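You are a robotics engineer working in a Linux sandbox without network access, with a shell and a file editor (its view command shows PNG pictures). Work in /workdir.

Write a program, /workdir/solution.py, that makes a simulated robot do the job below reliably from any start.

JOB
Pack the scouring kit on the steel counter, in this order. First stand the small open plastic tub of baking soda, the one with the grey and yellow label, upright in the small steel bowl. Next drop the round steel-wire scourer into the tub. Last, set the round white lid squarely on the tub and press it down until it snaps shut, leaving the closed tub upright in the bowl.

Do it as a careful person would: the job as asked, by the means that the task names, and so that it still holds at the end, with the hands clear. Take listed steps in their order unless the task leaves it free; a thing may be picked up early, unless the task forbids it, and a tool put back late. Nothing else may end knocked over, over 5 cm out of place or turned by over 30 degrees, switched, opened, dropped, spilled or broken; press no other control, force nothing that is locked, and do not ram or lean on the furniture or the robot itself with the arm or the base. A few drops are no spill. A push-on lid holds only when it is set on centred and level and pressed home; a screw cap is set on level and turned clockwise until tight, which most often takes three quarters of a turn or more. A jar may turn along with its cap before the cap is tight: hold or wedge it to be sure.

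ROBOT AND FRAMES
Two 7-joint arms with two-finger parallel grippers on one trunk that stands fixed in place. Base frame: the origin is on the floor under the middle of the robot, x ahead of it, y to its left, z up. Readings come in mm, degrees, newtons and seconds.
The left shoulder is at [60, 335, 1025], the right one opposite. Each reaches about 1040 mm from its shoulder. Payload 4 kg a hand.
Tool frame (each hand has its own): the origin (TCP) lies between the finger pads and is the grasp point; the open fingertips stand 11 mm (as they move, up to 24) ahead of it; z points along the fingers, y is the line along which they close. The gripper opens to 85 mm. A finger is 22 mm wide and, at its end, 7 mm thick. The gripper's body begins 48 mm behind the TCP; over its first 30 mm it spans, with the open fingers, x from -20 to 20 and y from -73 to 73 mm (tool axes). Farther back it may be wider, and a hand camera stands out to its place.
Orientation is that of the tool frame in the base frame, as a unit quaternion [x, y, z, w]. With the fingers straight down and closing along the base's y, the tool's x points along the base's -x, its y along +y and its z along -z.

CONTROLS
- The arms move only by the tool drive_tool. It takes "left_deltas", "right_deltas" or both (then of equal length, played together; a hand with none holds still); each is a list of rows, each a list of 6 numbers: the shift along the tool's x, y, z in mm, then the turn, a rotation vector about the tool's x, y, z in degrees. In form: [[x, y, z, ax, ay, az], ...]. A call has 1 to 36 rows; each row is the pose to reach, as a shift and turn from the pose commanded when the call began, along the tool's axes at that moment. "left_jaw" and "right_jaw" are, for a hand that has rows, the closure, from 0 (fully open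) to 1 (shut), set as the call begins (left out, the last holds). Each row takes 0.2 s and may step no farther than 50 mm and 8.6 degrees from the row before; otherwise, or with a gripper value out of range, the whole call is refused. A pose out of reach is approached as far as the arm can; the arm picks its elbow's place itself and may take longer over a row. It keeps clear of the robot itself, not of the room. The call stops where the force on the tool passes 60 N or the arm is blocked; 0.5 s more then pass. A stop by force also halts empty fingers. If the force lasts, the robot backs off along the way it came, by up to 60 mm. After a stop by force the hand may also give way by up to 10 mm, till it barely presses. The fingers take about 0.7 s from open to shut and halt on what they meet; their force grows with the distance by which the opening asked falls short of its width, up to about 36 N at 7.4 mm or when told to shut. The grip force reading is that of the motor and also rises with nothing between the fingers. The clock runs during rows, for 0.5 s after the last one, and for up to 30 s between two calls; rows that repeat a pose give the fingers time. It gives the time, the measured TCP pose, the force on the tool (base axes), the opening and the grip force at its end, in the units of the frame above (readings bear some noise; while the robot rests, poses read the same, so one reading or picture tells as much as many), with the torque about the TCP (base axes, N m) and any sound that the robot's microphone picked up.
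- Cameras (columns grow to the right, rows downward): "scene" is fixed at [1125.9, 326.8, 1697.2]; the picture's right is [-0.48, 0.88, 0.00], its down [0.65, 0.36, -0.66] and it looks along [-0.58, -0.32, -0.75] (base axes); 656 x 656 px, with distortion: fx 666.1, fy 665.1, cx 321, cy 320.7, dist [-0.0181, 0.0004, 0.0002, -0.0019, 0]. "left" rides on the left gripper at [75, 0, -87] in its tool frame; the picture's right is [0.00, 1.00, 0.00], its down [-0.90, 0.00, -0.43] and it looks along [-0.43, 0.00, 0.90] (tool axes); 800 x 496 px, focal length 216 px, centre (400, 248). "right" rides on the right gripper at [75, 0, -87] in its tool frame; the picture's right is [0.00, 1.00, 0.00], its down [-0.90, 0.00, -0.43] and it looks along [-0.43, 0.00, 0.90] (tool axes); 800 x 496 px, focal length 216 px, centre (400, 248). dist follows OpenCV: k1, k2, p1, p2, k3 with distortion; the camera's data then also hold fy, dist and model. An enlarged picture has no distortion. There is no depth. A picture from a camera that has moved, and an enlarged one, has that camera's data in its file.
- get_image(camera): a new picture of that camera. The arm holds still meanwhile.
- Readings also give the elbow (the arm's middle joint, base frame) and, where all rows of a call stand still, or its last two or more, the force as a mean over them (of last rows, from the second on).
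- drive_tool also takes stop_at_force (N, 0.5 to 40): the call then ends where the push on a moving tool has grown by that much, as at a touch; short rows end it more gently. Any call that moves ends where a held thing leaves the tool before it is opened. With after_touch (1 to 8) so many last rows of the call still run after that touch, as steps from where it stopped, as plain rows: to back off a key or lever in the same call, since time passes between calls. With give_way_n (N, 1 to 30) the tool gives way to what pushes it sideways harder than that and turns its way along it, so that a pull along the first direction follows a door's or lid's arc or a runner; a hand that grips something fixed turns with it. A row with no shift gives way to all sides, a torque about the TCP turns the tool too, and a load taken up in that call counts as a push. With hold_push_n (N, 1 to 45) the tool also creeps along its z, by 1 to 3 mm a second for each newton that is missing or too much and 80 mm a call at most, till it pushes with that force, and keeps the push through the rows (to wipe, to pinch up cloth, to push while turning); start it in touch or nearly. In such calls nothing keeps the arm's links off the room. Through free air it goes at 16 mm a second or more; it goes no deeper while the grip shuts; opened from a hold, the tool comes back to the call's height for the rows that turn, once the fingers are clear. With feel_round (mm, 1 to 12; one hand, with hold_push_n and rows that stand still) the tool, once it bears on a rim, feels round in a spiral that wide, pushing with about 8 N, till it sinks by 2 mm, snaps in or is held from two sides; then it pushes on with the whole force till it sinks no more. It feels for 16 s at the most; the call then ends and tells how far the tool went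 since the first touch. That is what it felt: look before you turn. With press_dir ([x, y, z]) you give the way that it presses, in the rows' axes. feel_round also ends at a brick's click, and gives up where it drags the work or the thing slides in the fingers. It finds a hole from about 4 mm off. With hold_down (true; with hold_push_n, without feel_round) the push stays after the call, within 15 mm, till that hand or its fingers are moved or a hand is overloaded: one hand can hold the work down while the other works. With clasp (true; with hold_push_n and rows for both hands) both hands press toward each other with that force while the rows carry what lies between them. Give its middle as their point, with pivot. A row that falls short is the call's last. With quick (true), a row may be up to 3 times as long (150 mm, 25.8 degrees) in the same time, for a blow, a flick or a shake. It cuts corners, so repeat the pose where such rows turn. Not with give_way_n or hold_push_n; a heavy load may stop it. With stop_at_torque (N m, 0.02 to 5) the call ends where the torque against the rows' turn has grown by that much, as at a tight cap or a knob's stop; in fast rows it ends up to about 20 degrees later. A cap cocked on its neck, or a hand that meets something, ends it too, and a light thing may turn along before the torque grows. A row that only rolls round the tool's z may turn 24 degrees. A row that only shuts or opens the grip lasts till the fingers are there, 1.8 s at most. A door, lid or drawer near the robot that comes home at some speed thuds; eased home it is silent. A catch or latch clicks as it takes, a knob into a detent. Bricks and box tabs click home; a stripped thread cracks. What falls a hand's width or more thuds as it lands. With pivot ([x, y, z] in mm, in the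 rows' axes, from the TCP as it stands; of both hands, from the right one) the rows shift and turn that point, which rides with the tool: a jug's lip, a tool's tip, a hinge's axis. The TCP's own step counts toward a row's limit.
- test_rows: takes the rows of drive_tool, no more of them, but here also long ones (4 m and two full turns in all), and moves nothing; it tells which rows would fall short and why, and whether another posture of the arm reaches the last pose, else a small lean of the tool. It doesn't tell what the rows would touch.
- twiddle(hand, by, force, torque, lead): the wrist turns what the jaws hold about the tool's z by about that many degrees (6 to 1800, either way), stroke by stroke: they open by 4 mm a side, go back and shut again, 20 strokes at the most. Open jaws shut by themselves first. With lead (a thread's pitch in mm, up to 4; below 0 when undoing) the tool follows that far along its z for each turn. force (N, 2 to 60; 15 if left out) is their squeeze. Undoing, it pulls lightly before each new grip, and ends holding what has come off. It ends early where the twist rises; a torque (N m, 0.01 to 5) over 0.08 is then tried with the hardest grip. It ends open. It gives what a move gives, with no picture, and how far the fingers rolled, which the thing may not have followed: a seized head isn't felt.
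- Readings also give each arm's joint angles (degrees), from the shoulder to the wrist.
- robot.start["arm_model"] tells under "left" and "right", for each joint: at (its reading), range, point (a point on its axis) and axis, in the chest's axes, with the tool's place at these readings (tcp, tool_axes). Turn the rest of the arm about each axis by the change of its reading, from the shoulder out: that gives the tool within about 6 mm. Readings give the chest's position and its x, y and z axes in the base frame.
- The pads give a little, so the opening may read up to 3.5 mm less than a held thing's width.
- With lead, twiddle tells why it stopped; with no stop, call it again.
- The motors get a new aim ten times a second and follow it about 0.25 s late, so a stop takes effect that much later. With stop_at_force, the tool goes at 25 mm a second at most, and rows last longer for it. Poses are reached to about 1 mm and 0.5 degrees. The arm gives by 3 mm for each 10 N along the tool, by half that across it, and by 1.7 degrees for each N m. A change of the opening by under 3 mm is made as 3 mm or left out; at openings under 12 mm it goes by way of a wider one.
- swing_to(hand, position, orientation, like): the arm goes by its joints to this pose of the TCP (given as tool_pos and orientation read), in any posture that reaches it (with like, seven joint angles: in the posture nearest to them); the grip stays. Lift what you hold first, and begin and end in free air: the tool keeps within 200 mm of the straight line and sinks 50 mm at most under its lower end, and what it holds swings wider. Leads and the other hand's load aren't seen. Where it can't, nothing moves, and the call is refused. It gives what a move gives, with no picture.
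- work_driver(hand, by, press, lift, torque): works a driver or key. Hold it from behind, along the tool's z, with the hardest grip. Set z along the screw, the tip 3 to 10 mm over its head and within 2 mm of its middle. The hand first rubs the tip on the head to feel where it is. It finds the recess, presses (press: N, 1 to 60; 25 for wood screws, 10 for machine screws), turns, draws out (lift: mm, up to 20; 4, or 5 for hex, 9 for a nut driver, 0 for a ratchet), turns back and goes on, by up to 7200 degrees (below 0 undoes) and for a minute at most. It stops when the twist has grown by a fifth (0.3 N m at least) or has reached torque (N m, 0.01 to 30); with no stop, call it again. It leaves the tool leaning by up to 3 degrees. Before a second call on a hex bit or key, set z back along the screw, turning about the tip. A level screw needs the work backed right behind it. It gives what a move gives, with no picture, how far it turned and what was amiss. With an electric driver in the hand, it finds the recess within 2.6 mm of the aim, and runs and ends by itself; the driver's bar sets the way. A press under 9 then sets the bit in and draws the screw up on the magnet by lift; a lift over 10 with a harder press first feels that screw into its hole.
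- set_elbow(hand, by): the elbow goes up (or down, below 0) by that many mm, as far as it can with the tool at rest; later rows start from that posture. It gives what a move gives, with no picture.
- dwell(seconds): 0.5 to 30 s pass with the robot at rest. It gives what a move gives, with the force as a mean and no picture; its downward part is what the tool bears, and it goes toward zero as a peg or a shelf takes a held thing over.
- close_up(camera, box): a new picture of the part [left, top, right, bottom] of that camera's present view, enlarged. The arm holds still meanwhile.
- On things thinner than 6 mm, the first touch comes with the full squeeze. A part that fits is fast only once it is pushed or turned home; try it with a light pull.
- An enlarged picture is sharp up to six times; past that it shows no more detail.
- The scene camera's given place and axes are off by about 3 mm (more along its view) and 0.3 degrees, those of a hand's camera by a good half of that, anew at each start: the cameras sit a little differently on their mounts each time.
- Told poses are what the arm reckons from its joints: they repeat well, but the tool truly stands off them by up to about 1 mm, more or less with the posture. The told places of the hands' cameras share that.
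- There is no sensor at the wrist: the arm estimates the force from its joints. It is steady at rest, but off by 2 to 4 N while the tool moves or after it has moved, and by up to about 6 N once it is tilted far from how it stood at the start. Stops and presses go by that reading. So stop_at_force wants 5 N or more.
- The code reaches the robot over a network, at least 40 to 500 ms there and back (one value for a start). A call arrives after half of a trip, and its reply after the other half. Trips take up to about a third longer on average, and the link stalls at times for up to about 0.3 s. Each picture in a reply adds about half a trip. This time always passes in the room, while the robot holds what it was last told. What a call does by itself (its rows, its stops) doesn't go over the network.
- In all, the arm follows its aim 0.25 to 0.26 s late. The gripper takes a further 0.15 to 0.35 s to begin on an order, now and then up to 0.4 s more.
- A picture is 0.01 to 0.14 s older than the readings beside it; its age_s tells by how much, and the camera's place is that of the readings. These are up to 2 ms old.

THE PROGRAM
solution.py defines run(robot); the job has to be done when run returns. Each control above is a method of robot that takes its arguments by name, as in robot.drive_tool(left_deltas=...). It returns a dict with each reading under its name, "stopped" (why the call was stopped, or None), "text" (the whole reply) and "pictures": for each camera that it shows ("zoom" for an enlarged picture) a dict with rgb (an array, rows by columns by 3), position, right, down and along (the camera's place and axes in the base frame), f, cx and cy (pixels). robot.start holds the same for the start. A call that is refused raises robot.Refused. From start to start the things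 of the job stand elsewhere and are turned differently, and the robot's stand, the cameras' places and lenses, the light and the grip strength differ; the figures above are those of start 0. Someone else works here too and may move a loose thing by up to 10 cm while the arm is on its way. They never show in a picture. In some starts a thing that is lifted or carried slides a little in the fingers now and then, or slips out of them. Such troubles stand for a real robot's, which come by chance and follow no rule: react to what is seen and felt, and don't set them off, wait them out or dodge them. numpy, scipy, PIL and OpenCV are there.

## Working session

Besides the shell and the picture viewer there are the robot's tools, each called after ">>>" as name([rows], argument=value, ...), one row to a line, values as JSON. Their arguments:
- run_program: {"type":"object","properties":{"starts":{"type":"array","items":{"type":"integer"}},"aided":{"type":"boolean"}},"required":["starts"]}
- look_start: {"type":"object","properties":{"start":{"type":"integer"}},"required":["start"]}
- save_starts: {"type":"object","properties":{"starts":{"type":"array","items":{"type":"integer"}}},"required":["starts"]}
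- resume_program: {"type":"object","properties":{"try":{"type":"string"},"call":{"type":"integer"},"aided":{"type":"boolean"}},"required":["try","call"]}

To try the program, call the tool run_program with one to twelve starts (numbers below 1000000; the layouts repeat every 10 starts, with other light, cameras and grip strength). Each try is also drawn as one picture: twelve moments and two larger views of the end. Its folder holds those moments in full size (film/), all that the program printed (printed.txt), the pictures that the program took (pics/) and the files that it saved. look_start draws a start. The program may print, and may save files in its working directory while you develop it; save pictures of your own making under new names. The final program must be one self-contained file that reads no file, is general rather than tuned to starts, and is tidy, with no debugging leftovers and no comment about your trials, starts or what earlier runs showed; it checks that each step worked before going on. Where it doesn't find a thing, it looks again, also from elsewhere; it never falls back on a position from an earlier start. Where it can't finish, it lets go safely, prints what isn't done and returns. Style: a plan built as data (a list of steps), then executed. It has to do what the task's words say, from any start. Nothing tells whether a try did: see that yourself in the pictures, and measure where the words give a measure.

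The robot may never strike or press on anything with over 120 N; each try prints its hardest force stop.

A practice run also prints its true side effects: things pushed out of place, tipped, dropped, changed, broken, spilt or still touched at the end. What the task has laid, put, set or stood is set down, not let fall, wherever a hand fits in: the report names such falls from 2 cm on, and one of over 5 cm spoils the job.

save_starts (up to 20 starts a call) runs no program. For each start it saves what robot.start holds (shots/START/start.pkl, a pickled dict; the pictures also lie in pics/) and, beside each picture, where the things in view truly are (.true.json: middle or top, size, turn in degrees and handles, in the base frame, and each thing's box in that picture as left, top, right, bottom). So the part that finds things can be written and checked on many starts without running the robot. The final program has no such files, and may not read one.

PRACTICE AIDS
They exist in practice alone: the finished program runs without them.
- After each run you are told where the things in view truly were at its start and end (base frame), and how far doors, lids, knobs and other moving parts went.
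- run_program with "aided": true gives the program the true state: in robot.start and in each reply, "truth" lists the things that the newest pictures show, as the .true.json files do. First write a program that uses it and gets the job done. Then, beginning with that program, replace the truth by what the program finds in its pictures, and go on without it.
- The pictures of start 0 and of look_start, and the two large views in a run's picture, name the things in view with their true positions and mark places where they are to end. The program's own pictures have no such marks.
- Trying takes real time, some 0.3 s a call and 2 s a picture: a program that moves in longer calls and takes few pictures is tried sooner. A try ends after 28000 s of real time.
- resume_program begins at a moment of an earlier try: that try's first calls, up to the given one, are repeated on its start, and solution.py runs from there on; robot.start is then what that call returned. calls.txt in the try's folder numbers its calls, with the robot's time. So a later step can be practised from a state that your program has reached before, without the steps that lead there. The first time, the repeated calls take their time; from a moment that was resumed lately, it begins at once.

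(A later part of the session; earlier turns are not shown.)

```bash
cd /workdir && ls dev && cat dev/build.sh && wc -l dev/[a-e]_*.py dev/z_debug.py && cat dev/a_head.py dev/c_robot.py
```

```text
a_head.py
b_vision.py
build.sh
c_robot.py
d_plan.py
e_job.py
ed.py
lab.pkl
mont.py
old
p1.py
p10.py
p11.py
p12.py
p2.py
p3.py
p4.py
p5.py
p6.py
p7.py
p8.py
p9.py
plib.py
q1.py
q2.py
q3.py
q4.py
q5.py
q6.py
q7.py
qlib.py
t1.py
t10.py
t11.py
t12.py
t13.py
t14.py
t15.py
t16.py
t17.py
t2.py
t3.py
t4.py
t5.py
t6.py
t7.py
t8.py
t9.py
vlib.py
z_debug.py
#!/bin/bash
cd /workdir; cat dev/a_head.py dev/b_vision.py dev/c_robot.py dev/d_plan.py dev/e_job.py > solution.py
for f in "$@"; do cat dev/$f.py >> solution.py; done; python3 -c "import ast;ast.parse(open('solution.py').read())"
  128 dev/a_head.py
  288 dev/b_vision.py
  168 dev/c_robot.py
  177 dev/d_plan.py
  511 dev/e_job.py
   68 dev/z_debug.py
 1340 total
"""Pack the scouring kit: tub into the bowl, scourer into the tub, lid snapped on.

Lengths are in mm, angles in degrees, all places in the robot's base frame.
"""
from dataclasses import dataclass, field, replace
from itertools import product

import cv2
import numpy as np
from scipy.ndimage import gaussian_filter1d
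from scipy.optimize import least_squares
from scipy.spatial.transform import Rotation

UP = np.array([0.0, 0.0, 1.0])
FLAT = np.array([1.0, 1.0, 0.0])
HANDS = ("left", "right")


# --------------------------------------------------------------------------- the things

@dataclass(frozen=True)
class Ring:
    """A circle that shows on a thing, `drop` below its top."""
    radius: float
    drop: float
    order: int    # 1: a step, 2: a thin line
    sign: int     # +1: more inside or on the line than around it, -1: less
    shade: str = "bright"
    width: float = 0.35


@dataclass(frozen=True)
class Shape:
    radius: float
    height: float
    enough: float          # the support that a fit needs to be believed
    outline: Ring = None   # what shows from afar
    rings: tuple = ()      # what shows in an enlarged picture
    inner: tuple = ()      # what may show deep inside
    blur: float = 0.12     # how ill-defined the rings are


TUB_RIM = Ring(42.3, 0.2, 2, +1)
POWDER = Ring(39.25, 28.5, 1, +1, "tan")
LID_LABEL = Ring(32.0, 2.0, 1, +1)
LID_SKIRT = Ring(44.9, 0.0, 2, +1, width=1.4)
SHAPES = {
    "tub": Shape(43.0, 85.5, 0.45, TUB_RIM, (TUB_RIM,), (POWDER,)),
    "bowl": Shape(71.5, 69.0, 0.40, Ring(69.0, 1.0, 2, +1), (Ring(67.0, 1.5, 1, -1),), blur=0.3),
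    "lid": Shape(47.0, 9.6, 0.60, LID_LABEL, (LID_LABEL, Ring(29.7, 2.0, 2, -1))),
    "scourer": Shape(37.0, 35.0, 0.55),
    "fallen tub": Shape(43.0, 85.5, 0.45, None, (Ring(43.0, 0.0, 1, 0), Ring(41.5, 12.0, 1, +1),
                                                 Ring(38.0, 80.0, 1, -1), Ring(37.3, 85.5, 1, 0))),
    "upturned lid": Shape(47.0, 9.6, 0.60, LID_SKIRT, (LID_SKIRT,), blur=0.4),
}


@dataclass
class Thing:
    """Where a thing is: the middle of its top and the direction of its axis."""
    kind: str
    top: np.ndarray
    axis: np.ndarray = field(default_factory=UP.copy)
    support: float = 0.0

    @property
    def foot(self):
        return self.top - SHAPES[self.kind].height * self.axis

    @property
    def middle(self):
        return (self.top + self.foot) / 2

    @property
    def lean(self):
        return angle(self.axis, UP)


# --------------------------------------------------------------------------- geometry

def unit(vector):
    return vector / np.linalg.norm(vector, axis=-1, keepdims=True)


def angle(a, b):
    return float(np.degrees(np.arccos(np.clip(unit(a) @ unit(b), -1, 1))))


def apart(a, b):
    """Level distance between two points."""
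    return float(np.linalg.norm((a - b)[:2]))


def heading(azimuth):
    return np.array([np.cos(np.radians(azimuth)), np.sin(np.radians(azimuth)), 0.0])


def bearing(vector):
    return float(np.degrees(np.arctan2(vector[1], vector[0])))


def fallen_tub(middle, azimuth):
    axis = unit(heading(azimuth) + 0.07 * UP)
    return Thing("fallen tub", middle + SHAPES["tub"].height / 2 * axis, axis)


def resting(kind, place):
    """A thing as it rests on a place."""
    return fallen_tub(place + 40.3 * UP, 0.0) if kind == "fallen tub" else Thing(kind, place + SHAPES[kind].height * UP)


def attitude(azimuth, tilt):
    """Tool axes: fingers leaning `tilt` from straight down towards `azimuth`, camera on top."""
    sin, cos = np.sin(np.radians(tilt)), np.cos(np.radians(tilt))
    x, z = cos * heading(azimuth) + sin * UP, sin * heading(azimuth) - cos * UP
    return np.column_stack([x, np.cross(z, x), z])


def turn_onto(a, b):
    """The smallest rotation that takes direction a to direction b."""
    return Rotation.align_vectors([b], [a])[0].as_matrix()


def spokes(axis, count):
    """Unit vectors spread evenly round an axis."""
    phi = np.linspace(0, 2 * np.pi, count, endpoint=False)
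    return np.column_stack([np.cos(phi), np.sin(phi), 0 * phi]) @ turn_onto(UP, axis).T



# --------------------------------------------------------------------------- the robot

UPPER_ARM, FOREARM, WRIST_TO_TCP = 420.8, 314.3, 309.5
OPEN = 85.0     # the jaws' widest opening
SHUT_TIP = np.array([-11.0, 0.0, 24.5])     # the lower corner of the shut fingers, in the tool frame
TOUCH = 6.0     # the force (N) that tells of a touch that is sought
GUARD = 8.0     # the force that ends a move close to things


class Failure(Exception):
    """The job can't be finished."""


class Setback(Failure):
    """Something went wrong that a new try may mend; the named things have to be found anew."""

    def __init__(self, words, *names):
        super().__init__(words)
        self.names = names


class Lost(Setback):
    """A thing was moved, or slipped: nothing speaks against the route."""


class Link:
    """The robot's controls, with its latest readings and the sounds heard so far."""

    def __init__(self, robot):
        self.robot, self.readings, self.sounds = robot, dict(robot.start), []

    def call(self, control, **arguments):
        try:
            reply = getattr(self.robot, control)(**arguments)
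        except self.robot.Refused as refusal:
            raise Setback(f"{control} was refused: {refusal}") from refusal
        self.readings.update(reply)
        if reply.get("heard"):
            self.sounds.append(str(reply["heard"]))
        return reply

    def heard(self, word):
        return any(word in sound for sound in self.sounds)


class Arm:
    def __init__(self, link, hand):
        self.link, self.hand = link, hand
        self.outward = 1 if hand == "left" else -1
        self.shoulder = np.add(link.readings["chest position"], [60.0, 335.0 * self.outward, 0.0])

    @property
    def position(self):
        return np.array(self.link.readings[f"{self.hand}_tool_pos"], float)

    @property
    def axes(self):
        return Rotation.from_quat(self.link.readings[f"{self.hand}_orientation"]).as_matrix()

    @property
    def width(self):
        return self.link.readings[f"{self.hand}_grip_width"]

    @property
    def grips_firmly(self):
        return self.link.readings[f"{self.hand}_grip_force"] > 8

    def posture(self, position, axes):
        """Rough joint angles, elbow up, for a pose; None where it is out of easy reach."""
        wrist = position - WRIST_TO_TCP * axes[:, 2] - self.shoulder
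        span = np.linalg.norm(wrist)
        if not (300 < span < 724 and wrist[0] > 100):
            return None
        pan = np.degrees(np.arctan2(wrist[1], wrist[0]))
        lift = np.radians(angle(wrist, UP)) - np.arccos((UPPER_ARM**2 + span**2 - FOREARM**2) / (2 * UPPER_ARM * span))
        upper = UPPER_ARM * (np.sin(lift) * heading(pan) + np.cos(lift) * UP)
        if angle(wrist - upper, axes[:, 2]) > 108:
            return None
        bend = angle(upper, wrist - upper)
        nod = angle(axes[:, 2], UP) - np.degrees(lift) - bend
        return [float(a) for a in (-self.outward * pan, np.degrees(lift), 0, bend, 0, nod, 0)]

    def drive(self, rows, jaw=None, **options):
        if jaw is not None:
            options[f"{self.hand}_jaw"] = float(1 - jaw / OPEN)
        return self.link.call("drive_tool", **{f"{self.hand}_deltas": np.asarray(rows, float).tolist()}, **options)

    def row(self, position, axes=None):
        """The shift and turn from the present pose to another."""
        turn = Rotation.from_matrix(np.eye(3) if axes is None else self.axes.T @ axes)
        return np.append((position - self.position) @ self.axes, turn.as_rotvec(degrees=True))

    def can_follow(self, poses):
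        rows = [self.row(*pose).tolist() for pose in poses]
        return "fall short" not in self.link.call("test_rows", **{f"{self.hand}_deltas": rows})["text"]

    def move(self, position, axes=None, step=24.0, touch=None):
        """Go straight to a pose at about `step` mm a row. Tells whether something stopped the hand."""
        row = self.row(position, axes)
        count = min(int(max(np.linalg.norm(row[:3]) / step, np.linalg.norm(row[3:]) / 4)) + 1, 36)
        done = np.arange(1, count + 1) / count
        if touch:
            return bool(self.drive(np.outer(done, row), stop_at_force=touch)["stopped"])
        return bool(self.drive(np.outer(done * done * (3 - 2 * done), row))["stopped"])

    def go(self, position, axes=None, step=24.0, touch=None):
        """Move through free air, and make sure of arriving."""
        for _ in range(2):
            if self.move(position, axes, step, touch):
                raise Setback(f"the {self.hand} hand was stopped on its way")
            if np.linalg.norm(position - self.position) < 2.5:
                return
        raise Setback(f"the {self.hand} hand fell short of its aim")

    def set_jaws(self, opening):
        self.drive(np.zeros((1, 6)), jaw=opening)
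        self.drive(np.zeros((2, 6)))

    def swing(self, position, axes):
        self.link.call("swing_to", hand=self.hand, position=position.tolist(), like=self.posture(position, axes),
                       orientation=Rotation.from_matrix(axes).as_quat().tolist())


class Camera:
    """A camera that is fixed in the room or rides on an arm."""

    def __init__(self, link, name, arm=None):
        self.link, self.name, self.arm = link, name, arm
        self.whole = self.carrier_then = None       # the last whole picture, and whence it was taken
        self.mount, self.mount_score = None, 0.5

    def carrier(self):
        return (self.arm.position, self.arm.axes) if self.arm else (np.zeros(3), np.eye(3))

    def view(self, picture):
        view = View(picture)
        if self.mount is not None:
            view.eye = self.arm.position + self.arm.axes @ self.mount
        return view

    def picture(self):
        self.whole = self.view(self.link.call("get_image", camera=self.name)["pictures"][self.name])
        self.carrier_then = self.carrier()
        return self.whole

    def enlarge(self, points, border=0):
        """An enlarged picture that takes in the points."""
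        (origin, axes), (origin_then, axes_then) = self.carrier(), self.carrier_then
        pixels = self.whole.pixels(origin_then + (points - origin) @ axes @ axes_then.T)
        size = self.whole.size
        half = size * np.clip(((np.ptp(pixels, axis=0) + 2 * border) / size).max(), 1 / 6, 1) / 2
        middle = np.clip((pixels.min(axis=0) + pixels.max(axis=0)) / 2, half, size - half)
        box = [int(edge) for edge in (*(middle - half), *(middle + half))]
        return self.view(self.link.call("close_up", camera=self.name, box=box)["pictures"]["zoom"])

    def close_up(self, thing):
        if thing.kind == "fallen tub":
            return self.enlarge(thing.middle + 95 * spokes(UP, 16))
        return self.enlarge(thing.top + (SHAPES[thing.kind].radius + 25) * spokes(thing.axis, 16))

    def calibrate(self):
        """Learn the camera's true place on the hand, whose jaws are open and empty."""
        position, axes = self.carrier()
        mount, score = find_mount(self.enlarge(position + pad_edges()[0] @ axes.T, border=25), position, axes)
        if score > self.mount_score:
            self.mount, self.mount_score = mount, score
```

```bash
cd /workdir && cat dev/d_plan.py
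```

```text
# --------------------------------------------------------------------------- grips and routes

@dataclass(frozen=True)
class Grip:
    """How a thing is held."""
    tilts: tuple             # of the fingers from straight down, the best first
    ahead: float             # of the TCP, from the middle of the thing's top
    up: float
    closing: float = 0.0     # the opening asked for
    width: float = 0.0       # the least opening read in a good grip
    goal_rise: float = 0.0   # of the thing's top over the goal's when it is let go
    reach: float = 1040.0    # how far out from the shoulder the arm can lift it


# The lid is wider than the jaws: their tips pinch it short of its widest point.
LID_PINCH = Grip((60,), -25, 7.5, closing=77, width=83, goal_rise=10.5)
GRIPS = {
    # The tub's neck is wider than the jaws too, so they slide on from the side, below it.
    "tub": Grip((50, 54, 58), -7.5, -24, closing=74, width=81, goal_rise=22.5, reach=900),
    "scourer": Grip((42, 50, 58, 30, 65), -4, -4, closing=52, width=45, goal_rise=31),
    "lid": LID_PINCH,
    "upturned lid": LID_PINCH,
    "fallen tub": Grip((12, 24, 36, 48), 0, -28, closing=74, width=79, reach=900),
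}
FINGERTIP = Grip((25, 32, 40, 48, 56), -5, 26)      # the wrist gives least when the fingers press along their length
SIDE_LOOKS = ((-115, 0), (-70, 70), (-70, -70))     # (ahead, across) from which a thing shows past shut fingers
LOOKS = ((-75, 0), *SIDE_LOOKS)
CRUISE = 165.0      # height of the TCP over the counter on the way between things
STAND_OFF = 25.0    # how far behind their grip the fingers pass the tub's neck or the lid
EASE_OFF = 70.0     # how far the hand backs away from a thing that leans on it


@dataclass(frozen=True)
class Stance:
    """The way a hand comes at a thing."""
    arm: Arm
    azimuth: float
    tilt: float
    roll: float = 0.0

    @property
    def axes(self):
        return attitude(self.azimuth, self.tilt) @ Rotation.from_euler("z", self.roll, degrees=True).as_matrix()

    def pad_reach(self, direction):
        """How far the open fingertips reach past the TCP in a direction."""
        return 11 * abs(direction @ self.axes)[::2].sum()

    def point(self, origin, ahead=0.0, across=0.0, up=0.0):
        return origin + ahead * heading(self.azimuth) + across * heading(self.azimuth - 90) + up * UP

    def reaches(self, *positions):
        return all(self.arm.posture(position, self.axes) for position in positions)

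    def across(self, tub):
        """This stance rolled so that the jaws close across a fallen tub, the camera on the side of its mouth."""
        return replace(self, roll=bearing(tub.axis @ attitude(self.azimuth, self.tilt)))

    def astride(self, tub, back=0.0):
        """The TCP's place with the pads just past the fallen tub's widest part, or so far back from there."""
        inward = np.cross(tub.axis, self.axes[:, 1])
        place = tub.top + GRIPS[tub.kind].up * tub.axis + (8 - self.pad_reach(inward)) * inward
        return place - back * self.axes[:, 2]


@dataclass(frozen=True)
class Route:
    """How one hand takes a thing, and how it lets it go."""
    cost: float
    taking: Stance
    giving: Stance
    poses: list       # that the hand passes through


def at_height(point, z):
    return np.append(point[:2], z)


def hand_hull():
    """Points (tool frame) on the outside of the open hand, its wrist and its camera."""
    even = [(11, 49.5, 12), (11, 51.5, -15), (14, 62.5, -32), (20, 73, -48), (20, 73, -78), (20, 30, -48)]
    even += [(x, y, z) for z in (-100, -150, -200, -250) for x, y in ((0, 46), (33, 33), (46, 0))]
    points = even + [(-x, y, z) for x, y, z in even]
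    points += [(-40, 20, -70), (-54, 22, -85), (-54, 22, -122), (95, 22, -83), (95, 22, -110)]
    return np.array(points + [(x, -y, z) for x, y, z in points], float)


HULL = hand_hull()


def clearance(position, axes, things):
    """The least gap between the hand and the things, if it comes down from above."""
    hull = position + HULL @ axes.T
    return min((np.maximum(np.linalg.norm((hull - thing.top)[:, :2], axis=1) - SHAPES[thing.kind].radius,
                           hull[:, 2] - thing.top[2]).min() for thing in things), default=np.inf)


def awkwardness(stance, places, others):
    """What speaks against a stance: the hand close to other things, the arm stretched or folded."""
    axes = stance.axes
    gap = min(clearance(place, axes, others) for place in places)
    stretch = np.linalg.norm(places[0] - WRIST_TO_TCP * axes[:, 2] - stance.arm.shoulder)
    return (max(25 - gap, 0) / 8) ** 2 + (max(stretch - 670, 430 - stretch, 0) / 50) ** 2


class Planner:
    """Works out the routes that seem in reach. `twist` turns them a little, for a new try."""

    def __init__(self, arms, things, ground, twist):
        self.arms, self.things, self.ground = arms, things, ground
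        self.azimuths = np.arange(-101.25, 102, 22.5) + twist

    def aloft(self, point):
        return at_height(point, self.ground + CRUISE)

    def all_but(self, *names):
        return [thing for name, thing in self.things.items() if name not in names]

    def visits(self, arm, tilt, grip, top, others):
        """Routes down to a thing whose top is at `top`, and up again."""
        natural = bearing(top - arm.shoulder)
        for azimuth in self.azimuths[abs(self.azimuths - natural) < 75]:
            stance = Stance(arm, azimuth, tilt)
            tcp = stance.point(top, grip.ahead, up=grip.up)
            behind = stance.point(tcp, -STAND_OFF)
            look, *side_looks = (self.aloft(stance.point(top, *look)) for look in LOOKS)
            places = [look, self.aloft(behind), behind, stance.point(tcp, 8), self.aloft(tcp)]
            blind = [not stance.reaches(place) for place in side_looks]
            if stance.reaches(*places) and not all(blind):
                cost = ((azimuth - natural) / 35) ** 2 + abs(natural) / 90 + 0.3 * sum(blind)
                cost += awkwardness(stance, (tcp, behind), others)
                yield Route(cost, stance, stance, [(place, stance.axes) for place in places])

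    def carrying(self, name, goal):
        grip = GRIPS[name]
        start, end = self.things[name].top, self.things[goal].top + grip.goal_rise * UP
        for arm, (rank, tilt) in product(self.arms, enumerate(grip.tilts)):
            for first, last in product(self.visits(arm, tilt, grip, start, self.all_but(name)),
                                       self.visits(arm, tilt, grip, end, self.all_but(name, "bowl", "tub"))):
                cost = first.cost + last.cost + 0.5 * rank + ((first.taking.azimuth - last.giving.azimuth) / 70) ** 2
                yield Route(cost, first.taking, last.giving, last.poses[:1] + first.poses + last.poses[::-1])

    def pressing(self, top):
        for arm, (rank, tilt) in product(self.arms, enumerate(FINGERTIP.tilts)):
            for route in self.visits(arm, tilt, FINGERTIP, top, []):
                yield replace(route, cost=route.cost + 1.5 * rank)

    def turning_lid(self):
        """Rolled nearly over, the hand holds an upturned lid steeply with its label on the upper side."""
        lid = self.things["lid"]
        for arm, roll in product(self.arms, (160, -160)):
            for route in self.visits(arm, LID_PINCH.tilts[0], LID_PINCH, lid.top, self.all_but("lid")):
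                giving = replace(route.taking, roll=roll)
                yield replace(route, giving=giving, poses=route.poses + self.easing(giving, lid))

    def raising_tub(self):
        """The hand that lets a tub go is never quite level, so the tub may still lean, but not enough to fall."""
        tub, others = self.things["tub"], self.all_but("tub")
        for arm, azimuth, tilt in product(self.arms, range(-180, 180, 20), GRIPS[tub.kind].tilts):
            taking = Stance(arm, azimuth, tilt).across(tub)
            axes, tcp = taking.axes, taking.astride(tub)
            slant, lowest = angle(-axes[:, 2], tub.axis), tcp[2] + (HULL @ axes[2]).min()
            places = [self.aloft(taking.point(tub.top, *LOOKS[0])), taking.astride(tub, 70), tcp, self.aloft(tcp)]
            if not (58 < slant < 108 and lowest > self.ground + 5 and taking.reaches(*places)):
                continue
            effort = awkwardness(taking, [tcp], others) + ((slant - 68) / 20) ** 2 + (axes[2, 1] / 0.4) ** 2
            for route in self.visits(arm, min(slant, 74), GRIPS["tub"], tub.middle + 45 * UP, others):
                turn = np.degrees(Rotation.from_matrix(axes.T @ route.giving.axes).magnitude())
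                poses = [(place, axes) for place in places] + self.easing(route.giving, tub)
                yield Route(effort + route.cost + (turn / 130) ** 4, taking, route.giving, poses)

    def easing(self, stance, thing):
        """The poses in which a thing is stood on its edge and left."""
        low = at_height(thing.middle, self.ground + 60)
        return [(place, stance.axes) for place in (self.aloft(low), low, stance.point(low, -EASE_OFF))]
```

```bash
cd /workdir && cat dev/e_job.py
```

```text
# --------------------------------------------------------------------------- the job

# Place, azimuth and tilt of the left hand; the right one mirrors them.
LOOKOUTS = (((400, 280, 1160), 0, 38), ((560, 430, 1150), -10, 35), ((520, 170, 1220), 10, 35))
REST = ((330, 440, 1200), 0, 25)
NAMES = ("tub", "bowl", "lid", "scourer")
OVERTURNED = {"tub": "fallen tub", "lid": "upturned lid"}     # how a thing may lie that has slipped out of the hand


class Job:
    """What is known of the counter, and the moves that the steps are made of."""

    def __init__(self, robot):
        self.link = Link(robot)
        self.arms = [Arm(self.link, hand) for hand in HANDS]
        self.cameras = {arm.hand: Camera(self.link, arm.hand, arm) for arm in self.arms}
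        self.cameras["scene"] = Camera(self.link, "scene")
        self.ground = None     # height of the counter
        self.things = {}       # by name, the things whose places are known, but for the load
        self.route = None      # of the hand at work
        self.stance = None     # the route's stance that it is in
        self.load = None       # the thing in that hand, in the tool frame
        self.source = None     # where it was taken from
        self.parting = None    # where the hand parted with it
        self.misses = 0        # setbacks that call for another route

    @property
    def arm(self):
        return self.stance.arm

    @property
    def camera(self):
        return self.cameras[self.arm.hand]

    @property
    def planner(self):
        return Planner(self.arms, self.things, self.ground, 11.25 * (self.misses % 2))

    def aloft(self, point, extra=0.0):
        return at_height(point, self.ground + CRUISE + extra)

    # ---- seeing

    def inspect(self, guess, camera=None, **slack):
        """A thing's pose from an enlarged picture, or None if it isn't where guessed."""
        found = fit(guess.kind)((camera or self.camera).close_up(guess), guess, **slack)
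        believed = found.support >= SHAPES[guess.kind].enough and abs(found.top[2] - guess.top[2]) < 25
        return found if believed else None

    def search(self, kind, views, taken=()):
        """Look for a kind of thing all over the counter; None if it doesn't show."""
        for guess in candidates(views, kind, self.ground, taken):
            near, far = sorted((self.cameras[hand] for hand in HANDS), key=lambda c: apart(c.whole.eye, guess.top))
            for camera in (near, self.cameras["scene"], far):
                found = self.inspect(guess, camera)
                if found:
                    return found
        return None

    def pictures(self):
        return [camera.picture() for camera in self.cameras.values()]

    def overview(self, lookout):
        self.park(lookout)
        return self.pictures()

    def survey(self):
        """Find the counter's height and all the things, from one lookout after another."""
        for lookout in LOOKOUTS:
            views = self.overview(lookout)
            for hand in HANDS:
                self.cameras[hand].calibrate()
            if not self.things:
                self.ground = counter_height(views)
            for name in NAMES:
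                found = self.things.get(name) or self.search(name, views)
                if found:
                    self.things[name] = found
                feet = [thing.foot[2] for thing in self.things.values() if thing.kind != "scourer"]
                self.ground = float(np.median(feet or self.ground))
            if len(self.things) == len(NAMES):
                return
        raise Setback("not found: " + ", ".join(name for name in NAMES if name not in self.things))

    def find(self, name):
        """A thing's pose. If it isn't known, it is looked for from one lookout after another."""
        for lookout in LOOKOUTS:
            if name not in self.things:
                views = self.overview(lookout)
                found = self.search(name, views)
                if not found and name in OVERTURNED:
                    found = self.search(OVERTURNED[name], views, self.things.values())
                if found:
                    self.things[name] = found
        if name not in self.things:
            raise Failure(f"the {name} is nowhere to be seen")
        return self.things[name]

    def look_for(self, guess, looks, **slack):
        """A thing's pose as seen from close by, from one place after another; None if it doesn't show."""
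        places = [self.aloft(self.stance.point(guess.top, *look)) for look in looks]
        for place in filter(self.stance.reaches, places):
            self.arm.go(place, self.stance.axes)
            seen = self.inspect(guess, **slack)
            if seen:
                return seen
        return None

    def look_at(self, name, looks):
        """Measure a thing anew that should be about where it was."""
        seen = self.look_for(self.things[name], looks, lean=0.05 if name == "bowl" else 5.0)
        if not seen:
            raise Lost(f"the {name} is not where it was", name)
        self.things[name] = seen
        return seen

    def see_bowl(self):
        """Make sure that the bowl, with all in it, is still under the hand that hides most of it."""
        bowl = self.things["bowl"]
        for camera in sorted(self.cameras.values(), key=lambda camera: camera is not self.camera):
            seen = fit_rings(camera.close_up(bowl), bowl, reach=8.0)
            if seen.support > 0.28 and apart(seen.top, bowl.top) < (8 if camera is self.camera else 14):
                return
        raise Lost("the bowl is not where it was", "bowl", "tub")

    def carried(self):
        """The load's pose in the room."""
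        axes = self.arm.axes
        return replace(self.load, top=self.arm.position + axes @ self.load.top, axis=axes @ self.load.axis)

    def hold(self, thing):
        axes = self.arm.axes
        self.load = replace(thing, top=(thing.top - self.arm.position) @ axes, axis=thing.axis @ axes)

    def part(self):
        self.load, self.parting = None, self.arm.position

    def see_load(self):
        """Make sure that the load is still in the hand, and see how it sits there."""
        guess = self.carried()
        seen = self.inspect(guess, lean=8.0)
        held = seen and apart(seen.top, guess.top) < 25 if guess.kind == "scourer" else self.arm.grips_firmly
        if not held:
            self.part()
            raise Lost(f"the {guess.kind} slipped out of the fingers")
        self.hold(seen or guess)

    # ---- moving

    def rise(self, extra=0.0):
        aim = self.aloft(self.arm.position, extra)
        if self.arm.position[2] < aim[2] - 2:
            self.arm.move(aim, step=14.0)

    def park(self, pose):
        """Take both empty hands to a pose and its mirror image, the one at work first."""
        place, azimuth, tilt = pose
        if self.stance:
            self.rise(50)
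        for arm in sorted(self.arms, key=lambda arm: arm.position[2]):
            position = np.array(place, float) * [1, arm.outward, 1]
            if np.linalg.norm(arm.position - position) > 10:
                arm.swing(position, attitude(azimuth * arm.outward, tilt))
        self.stance = None

    def choose(self, routes):
        """Settle on the best route that the arm can follow, from where it is or else from rest."""
        def open_to(route):
            return route.taking.arm.can_follow(route.poses)

        routes = sorted(routes, key=lambda route: route.cost)
        if not routes:
            raise Setback("no hand reaches there")
        best = routes[0]
        if not (self.stance and self.arm is best.taking.arm and open_to(best)):
            self.park(REST)
            best = next(filter(open_to, routes[:25]), best)
        self.route, self.stance = best, best.giving

    def bring(self, top, axis=UP, **manner):
        """Take the load's top to a place, with its axis as given."""
        axes = turn_onto(self.stance.axes @ self.load.axis, axis) @ self.stance.axes
        self.arm.go(top - axes @ self.load.top, axes, **manner)

    def feel_down(self, depth):
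        """Go down slowly till the hand or its load bears on something. Tells whether it does."""
        return self.arm.move(self.arm.position - depth * UP, step=1.2, touch=TOUCH)

    def back_out(self, distance=STAND_OFF):
        """Take the open fingers clear of the thing between them."""
        self.arm.move(self.stance.point(self.arm.position, -distance), step=4.0, touch=GUARD)
        self.rise()

    # ---- picking up

    def close_in(self, name, place, step=6.0):
        """Take the open hand to a place by a thing, and see that the thing is still there."""
        thing, origin = self.things[name], self.arm.position
        stopped = self.arm.move(place, self.stance.axes, step, GUARD)
        seen = not stopped and self.inspect(thing, lean=5.0)
        if not seen or apart(seen.top, thing.top) > 10:
            self.arm.move(origin, step=step)
            raise Lost(f"the {name} is not where it was", name)
        self.things[name] = seen

    def beside(self, name, ahead, up):
        return self.stance.point(self.things[name].top, ahead, up=up)

    def come_down(self, name, ahead):
        """Bring the open fingertips down to just over the height of a thing."""
        place = self.beside(name, ahead, self.stance.pad_reach(UP) + 8)
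        self.arm.go(self.aloft(place), self.stance.axes)
        self.close_in(name, place)

    def close_jaws(self, grip):
        """Tells whether the jaws closed on a thing as they should; if not, they open again."""
        self.arm.set_jaws(grip.closing)
        gripped = self.arm.width >= grip.width
        if not gripped:
            self.arm.set_jaws(OPEN)
        return gripped

    def grasp_tub(self, grip):
        self.come_down("tub", grip.ahead - STAND_OFF)
        self.close_in("tub", self.beside("tub", grip.ahead - STAND_OFF, grip.up))
        self.close_in("tub", self.beside("tub", grip.ahead, grip.up), step=2.0)
        self.arm.move(self.beside("tub", grip.ahead, grip.up), step=1.0)
        return self.close_jaws(grip)

    def grasp_fallen_tub(self, grip):
        for back in (70, 40):
            self.stance = self.stance.across(self.things["tub"])
            self.close_in("tub", self.stance.astride(self.things["tub"], back))
        self.arm.move(self.stance.astride(self.things["tub"]), step=2.0, touch=GUARD)
        return self.close_jaws(grip)

    def grasp_scourer(self, grip):
        self.come_down("scourer", grip.ahead)
        self.close_in("scourer", self.beside("scourer", grip.ahead, grip.up))
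        return self.close_jaws(grip)

    def grasp_lid(self, grip):
        """Skim the open fingertips over the counter till they push the lid a little, and pinch it."""
        self.come_down("lid", grip.ahead - STAND_OFF)
        self.close_in("lid", self.beside("lid", grip.ahead - STAND_OFF, grip.up), step=3.0)
        for push in (5, 13):
            self.arm.go(self.beside("lid", grip.ahead + push, grip.up), self.stance.axes, step=2.0)
            if self.close_jaws(grip):
                return True
        return False

    def take(self, name, grasp):
        """Grip a thing, and draw it back along the counter till it can be lifted straight up."""
        self.stance = self.route.taking
        kind = self.look_at(name, LOOKS).kind
        grip = GRIPS[kind]
        gripped = grasp(self, grip)
        thing = self.things.pop(name)
        if not gripped:
            self.back_out()
            raise Setback(f"the {name} was not gripped")
        if kind in ("tub", "lid") and abs(thing.foot[2] - self.ground) < 5:
            self.ground = float(thing.foot[2])
        if kind != "fallen tub":
            thing = replace(thing, top=self.stance.point(self.arm.position, -grip.ahead, up=-grip.up))
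        shift = next((shift for shift in np.outer(range(0, -81, -10), heading(self.stance.azimuth))
                      if apart(self.arm.position + shift, self.arm.shoulder) < grip.reach
                      and apart(thing.middle + shift, self.things["bowl"].top) > 122), np.zeros(3))
        if shift.any():
            self.arm.move(self.arm.position + shift + UP, step=3.0, touch=2 * GUARD)
        self.source = replace(thing, top=thing.top + shift)

    def pick_up(self, name, goal, grasp):
        """Measure the goal while the hand is still empty, then take the thing and lift it."""
        self.choose(self.planner.carrying(name, goal))
        self.arm.set_jaws(OPEN)
        self.look_at(goal, LOOKS)
        self.take(name, grasp)
        self.hold(self.source)
        self.arm.go(self.aloft(self.arm.position), step=14.0)
        self.see_load()
        self.stance = self.route.giving

    def set_upright(self, name, routes, grasp):
        """Take an overturned thing, turn it, stand it on its edge, and ease it down as the hand backs away."""
        self.choose(routes(self.planner))
        self.arm.set_jaws(OPEN)
        self.take(name, grasp)
        if not self.arm.move(self.aloft(self.arm.position), step=14.0):
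            self.stance = self.route.giving
            self.arm.move(self.aloft(self.source.middle), self.stance.axes)
        if self.arm.grips_firmly:
            self.arm.move(at_height(self.arm.position, self.ground + 45), step=2.0, touch=TOUCH)
        self.arm.set_jaws(OPEN)
        self.back_out(EASE_OFF)

    # ---- delivering

    def lower(self, top, axis=UP):
        """Carry the load level to above a place, and lower it to a little over it."""
        self.bring(at_height(top, self.carried().top[2]), axis)
        self.see_load()
        self.bring(top + 14 * axis, axis, step=6.0, touch=GUARD)
        self.see_load()

    def set_down(self, top):
        """Lower the load the last bit, till it stands with its top about at a place, and let go."""
        self.bring(top + 8 * UP, step=3.0, touch=GUARD)
        if not self.feel_down(18):
            raise Setback(f"nothing bears the {self.load.kind}")
        self.let_go()

    def put_back(self):
        if self.load:
            self.stance = self.route.taking
            self.lower(self.source.top)
            self.set_down(self.source.top)

    def let_go(self):
        thing = self.carried()
        self.arm.set_jaws(OPEN)
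        self.part()
        sunk = self.arm.position[2] - thing.top[2] - GRIPS[thing.kind].up
        if thing.kind == "tub" and sunk > 3:
            self.arm.move(self.arm.position - sunk * UP, step=2.0, touch=GUARD)
        self.back_out()

    def seat(self):
        """The tub as it would stand in the middle of the bowl."""
        return Thing("tub", self.things["bowl"].top + GRIPS["tub"].goal_rise * UP)

    def stand_tub(self):
        self.lower(self.seat().top)
        self.see_bowl()
        self.set_down(self.seat().top)

    def drop_scourer(self):
        """Let the scourer go where the opening fingers just clear the rim."""
        grip = GRIPS["scourer"]
        offset = (self.stance.axes @ self.load.top) @ heading(self.stance.azimuth)
        release = self.beside("tub", -offset, grip.goal_rise + grip.up)
        self.arm.go(self.aloft(release), self.stance.axes)
        self.arm.go(release, step=4.0, touch=GUARD)
        self.see_bowl()
        self.arm.set_jaws(OPEN)
        self.part()
        self.rise()

    def lay_lid(self):
        tub = self.things["tub"]
        place = tub.top + GRIPS["lid"].goal_rise * tub.axis
        self.lower(place, tub.axis)
        self.see_bowl()
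        self.bring(place, tub.axis, step=2.0, touch=GUARD)
        self.let_go()

    # ---- checking and finishing

    def finger_to(self, point, touch=GUARD):
        """Come down on a point with the tip of the shut fingers. Tells whether they were stopped."""
        tcp = point - self.stance.axes @ SHUT_TIP
        self.arm.set_jaws(0)
        self.arm.go(self.aloft(tcp), self.stance.axes)
        return self.arm.move(tcp, step=5.0, touch=touch)

    def upright_in_bowl(self, thing, lean):
        return apart(thing.top, self.look_at("bowl", SIDE_LOOKS).top) < 16 and thing.lean < lean

    def tub_stands(self):
        tub = self.look_for(self.seat(), SIDE_LOOKS, reach=20.0, lean=8.0)
        if tub:
            self.things["tub"] = tub
        return bool(tub) and self.upright_in_bowl(tub, 4.0)

    def covers_powder(self):
        tub = self.look_at("tub", SIDE_LOOKS)
        return bare_powder(self.camera.close_up(tub), tub) < 0.82

    def tuck_scourer(self):
        """If the scourer is in the tub, make sure that it lies below the rim."""
        if not self.covers_powder():
            return False
        if self.finger_to(self.things["tub"].top - 11 * UP, touch=15.0):
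            raise Setback("the scourer sticks out")
        self.rise()
        return self.covers_powder()

    def square_lid(self, lid, tub):
        """Draw the lid under a light fingertip towards its high side, till its skirt drops over the rim."""
        offset = FLAT * (lid.top - tub.top)
        way = -unit(offset if np.linalg.norm(offset) > 4 else FLAT * (lid.axis - tub.axis))
        self.finger_to(lid.top + 3 * UP)
        self.feel_down(9)
        self.arm.move(self.arm.position - UP)
        self.arm.move(self.arm.position + (np.linalg.norm(offset) + 4) * way, step=1.0)

    def press_lid(self, lid, force):
        self.finger_to(self.stance.point(lid.top, -1, up=1.5))
        self.arm.drive(np.zeros((6, 6)), hold_push_n=force, press_dir=(-UP @ self.arm.axes).tolist())

    def shut_lid(self):
        """If the lid lies on the tub, square it up and press it till it snaps."""
        tub, forces, draws = self.things["tub"], [36, 45, 45], 0
        lid = Thing("lid", tub.top + 6 * tub.axis, tub.axis)
        self.choose(self.planner.pressing(lid.top))
        while lid := self.look_for(lid, SIDE_LOOKS, reach=30.0, lean=8.0):
            if self.link.heard("snap"):
                if not self.upright_in_bowl(lid, 8.0):
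                    raise Failure("the shut tub is not upright in the bowl")
                return True
            if not forces:
                raise Failure("the lid does not snap shut")
            if angle(lid.axis, tub.axis) > 1.7 and draws < 4:
                self.square_lid(lid, tub)
                draws += 1
            else:
                self.press_lid(lid, forces.pop(0))
                draws = 0
            self.rise()
        if self.link.heard("snap"):
            raise Failure("the shut tub is not where it was")
        return False

    def has_landed(self, goal, check):
        """Whether the load left the hand at its goal and is as it should be there."""
        landed = self.parting is not None and apart(self.parting, self.things[goal].top) < 130
        if landed:
            self.stance = self.route.giving
            self.arm.set_jaws(OPEN)
            landed = check(self)
        self.parting = None
        return landed

    def recover(self, setback):
        """Get clear after a setback, and forget what no longer holds."""
        if self.stance:
            self.rise()
        try:
            if self.load:
                self.see_load()
        except Lost as slip:
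            setback = slip
        for name in setback.names:
            self.things.pop(name, None)
        self.misses += not isinstance(setback, Lost)
        return setback

    def finish(self):
        self.put_back()
        self.park(REST)


# --------------------------------------------------------------------------- the plan

@dataclass(frozen=True)
class Step:
    words: str
    thing: str
    goal: str
    grasp: callable      # closes the jaws on the thing, and tells whether they hold it
    deliver: callable    # takes it to its goal
    check: callable      # looks, finishes off, and tells whether the step is done


PLAN = [
    Step("stand the tub in the bowl", "tub", "bowl", Job.grasp_tub, Job.stand_tub, Job.tub_stands),
    Step("drop the scourer into the tub", "scourer", "tub", Job.grasp_scourer, Job.drop_scourer, Job.tuck_scourer),
    Step("snap the lid onto the tub", "lid", "tub", Job.grasp_lid, Job.lay_lid, Job.shut_lid),
]
RIGHTINGS = {
    "fallen tub": (Planner.raising_tub, Job.grasp_fallen_tub),
    "upturned lid": (Planner.turning_lid, Job.grasp_lid),
}
TRIES = 12


def carry_out(job, step):
    for _ in range(TRIES):
        try:
            job.put_back()
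            job.find("bowl")
            job.find(step.goal)
            if job.has_landed(step.goal, step.check):
                return
            kind = job.find(step.thing).kind
            if kind in RIGHTINGS:
                print(f"Setting the {kind} right.")
                job.set_upright(step.thing, *RIGHTINGS[kind])
            else:
                job.pick_up(step.thing, step.goal, step.grasp)
                step.deliver(job)
        except Setback as setback:
            print(f"Trying again to {step.words}: {job.recover(setback)}.")
    raise Failure("too many tries")


def run(robot):
    job, undone = Job(robot), list(PLAN)
    try:
        job.survey()
        while undone:
            carry_out(job, undone[0])
            print(f"Done: {undone.pop(0).words}.")
    except Failure as failure:
        print(f"Not done ({failure}): " + "; ".join(step.words for step in undone))
    try:
        job.finish()
    except Setback as setback:
        print(f"The hands are not clear: {setback}.")
```

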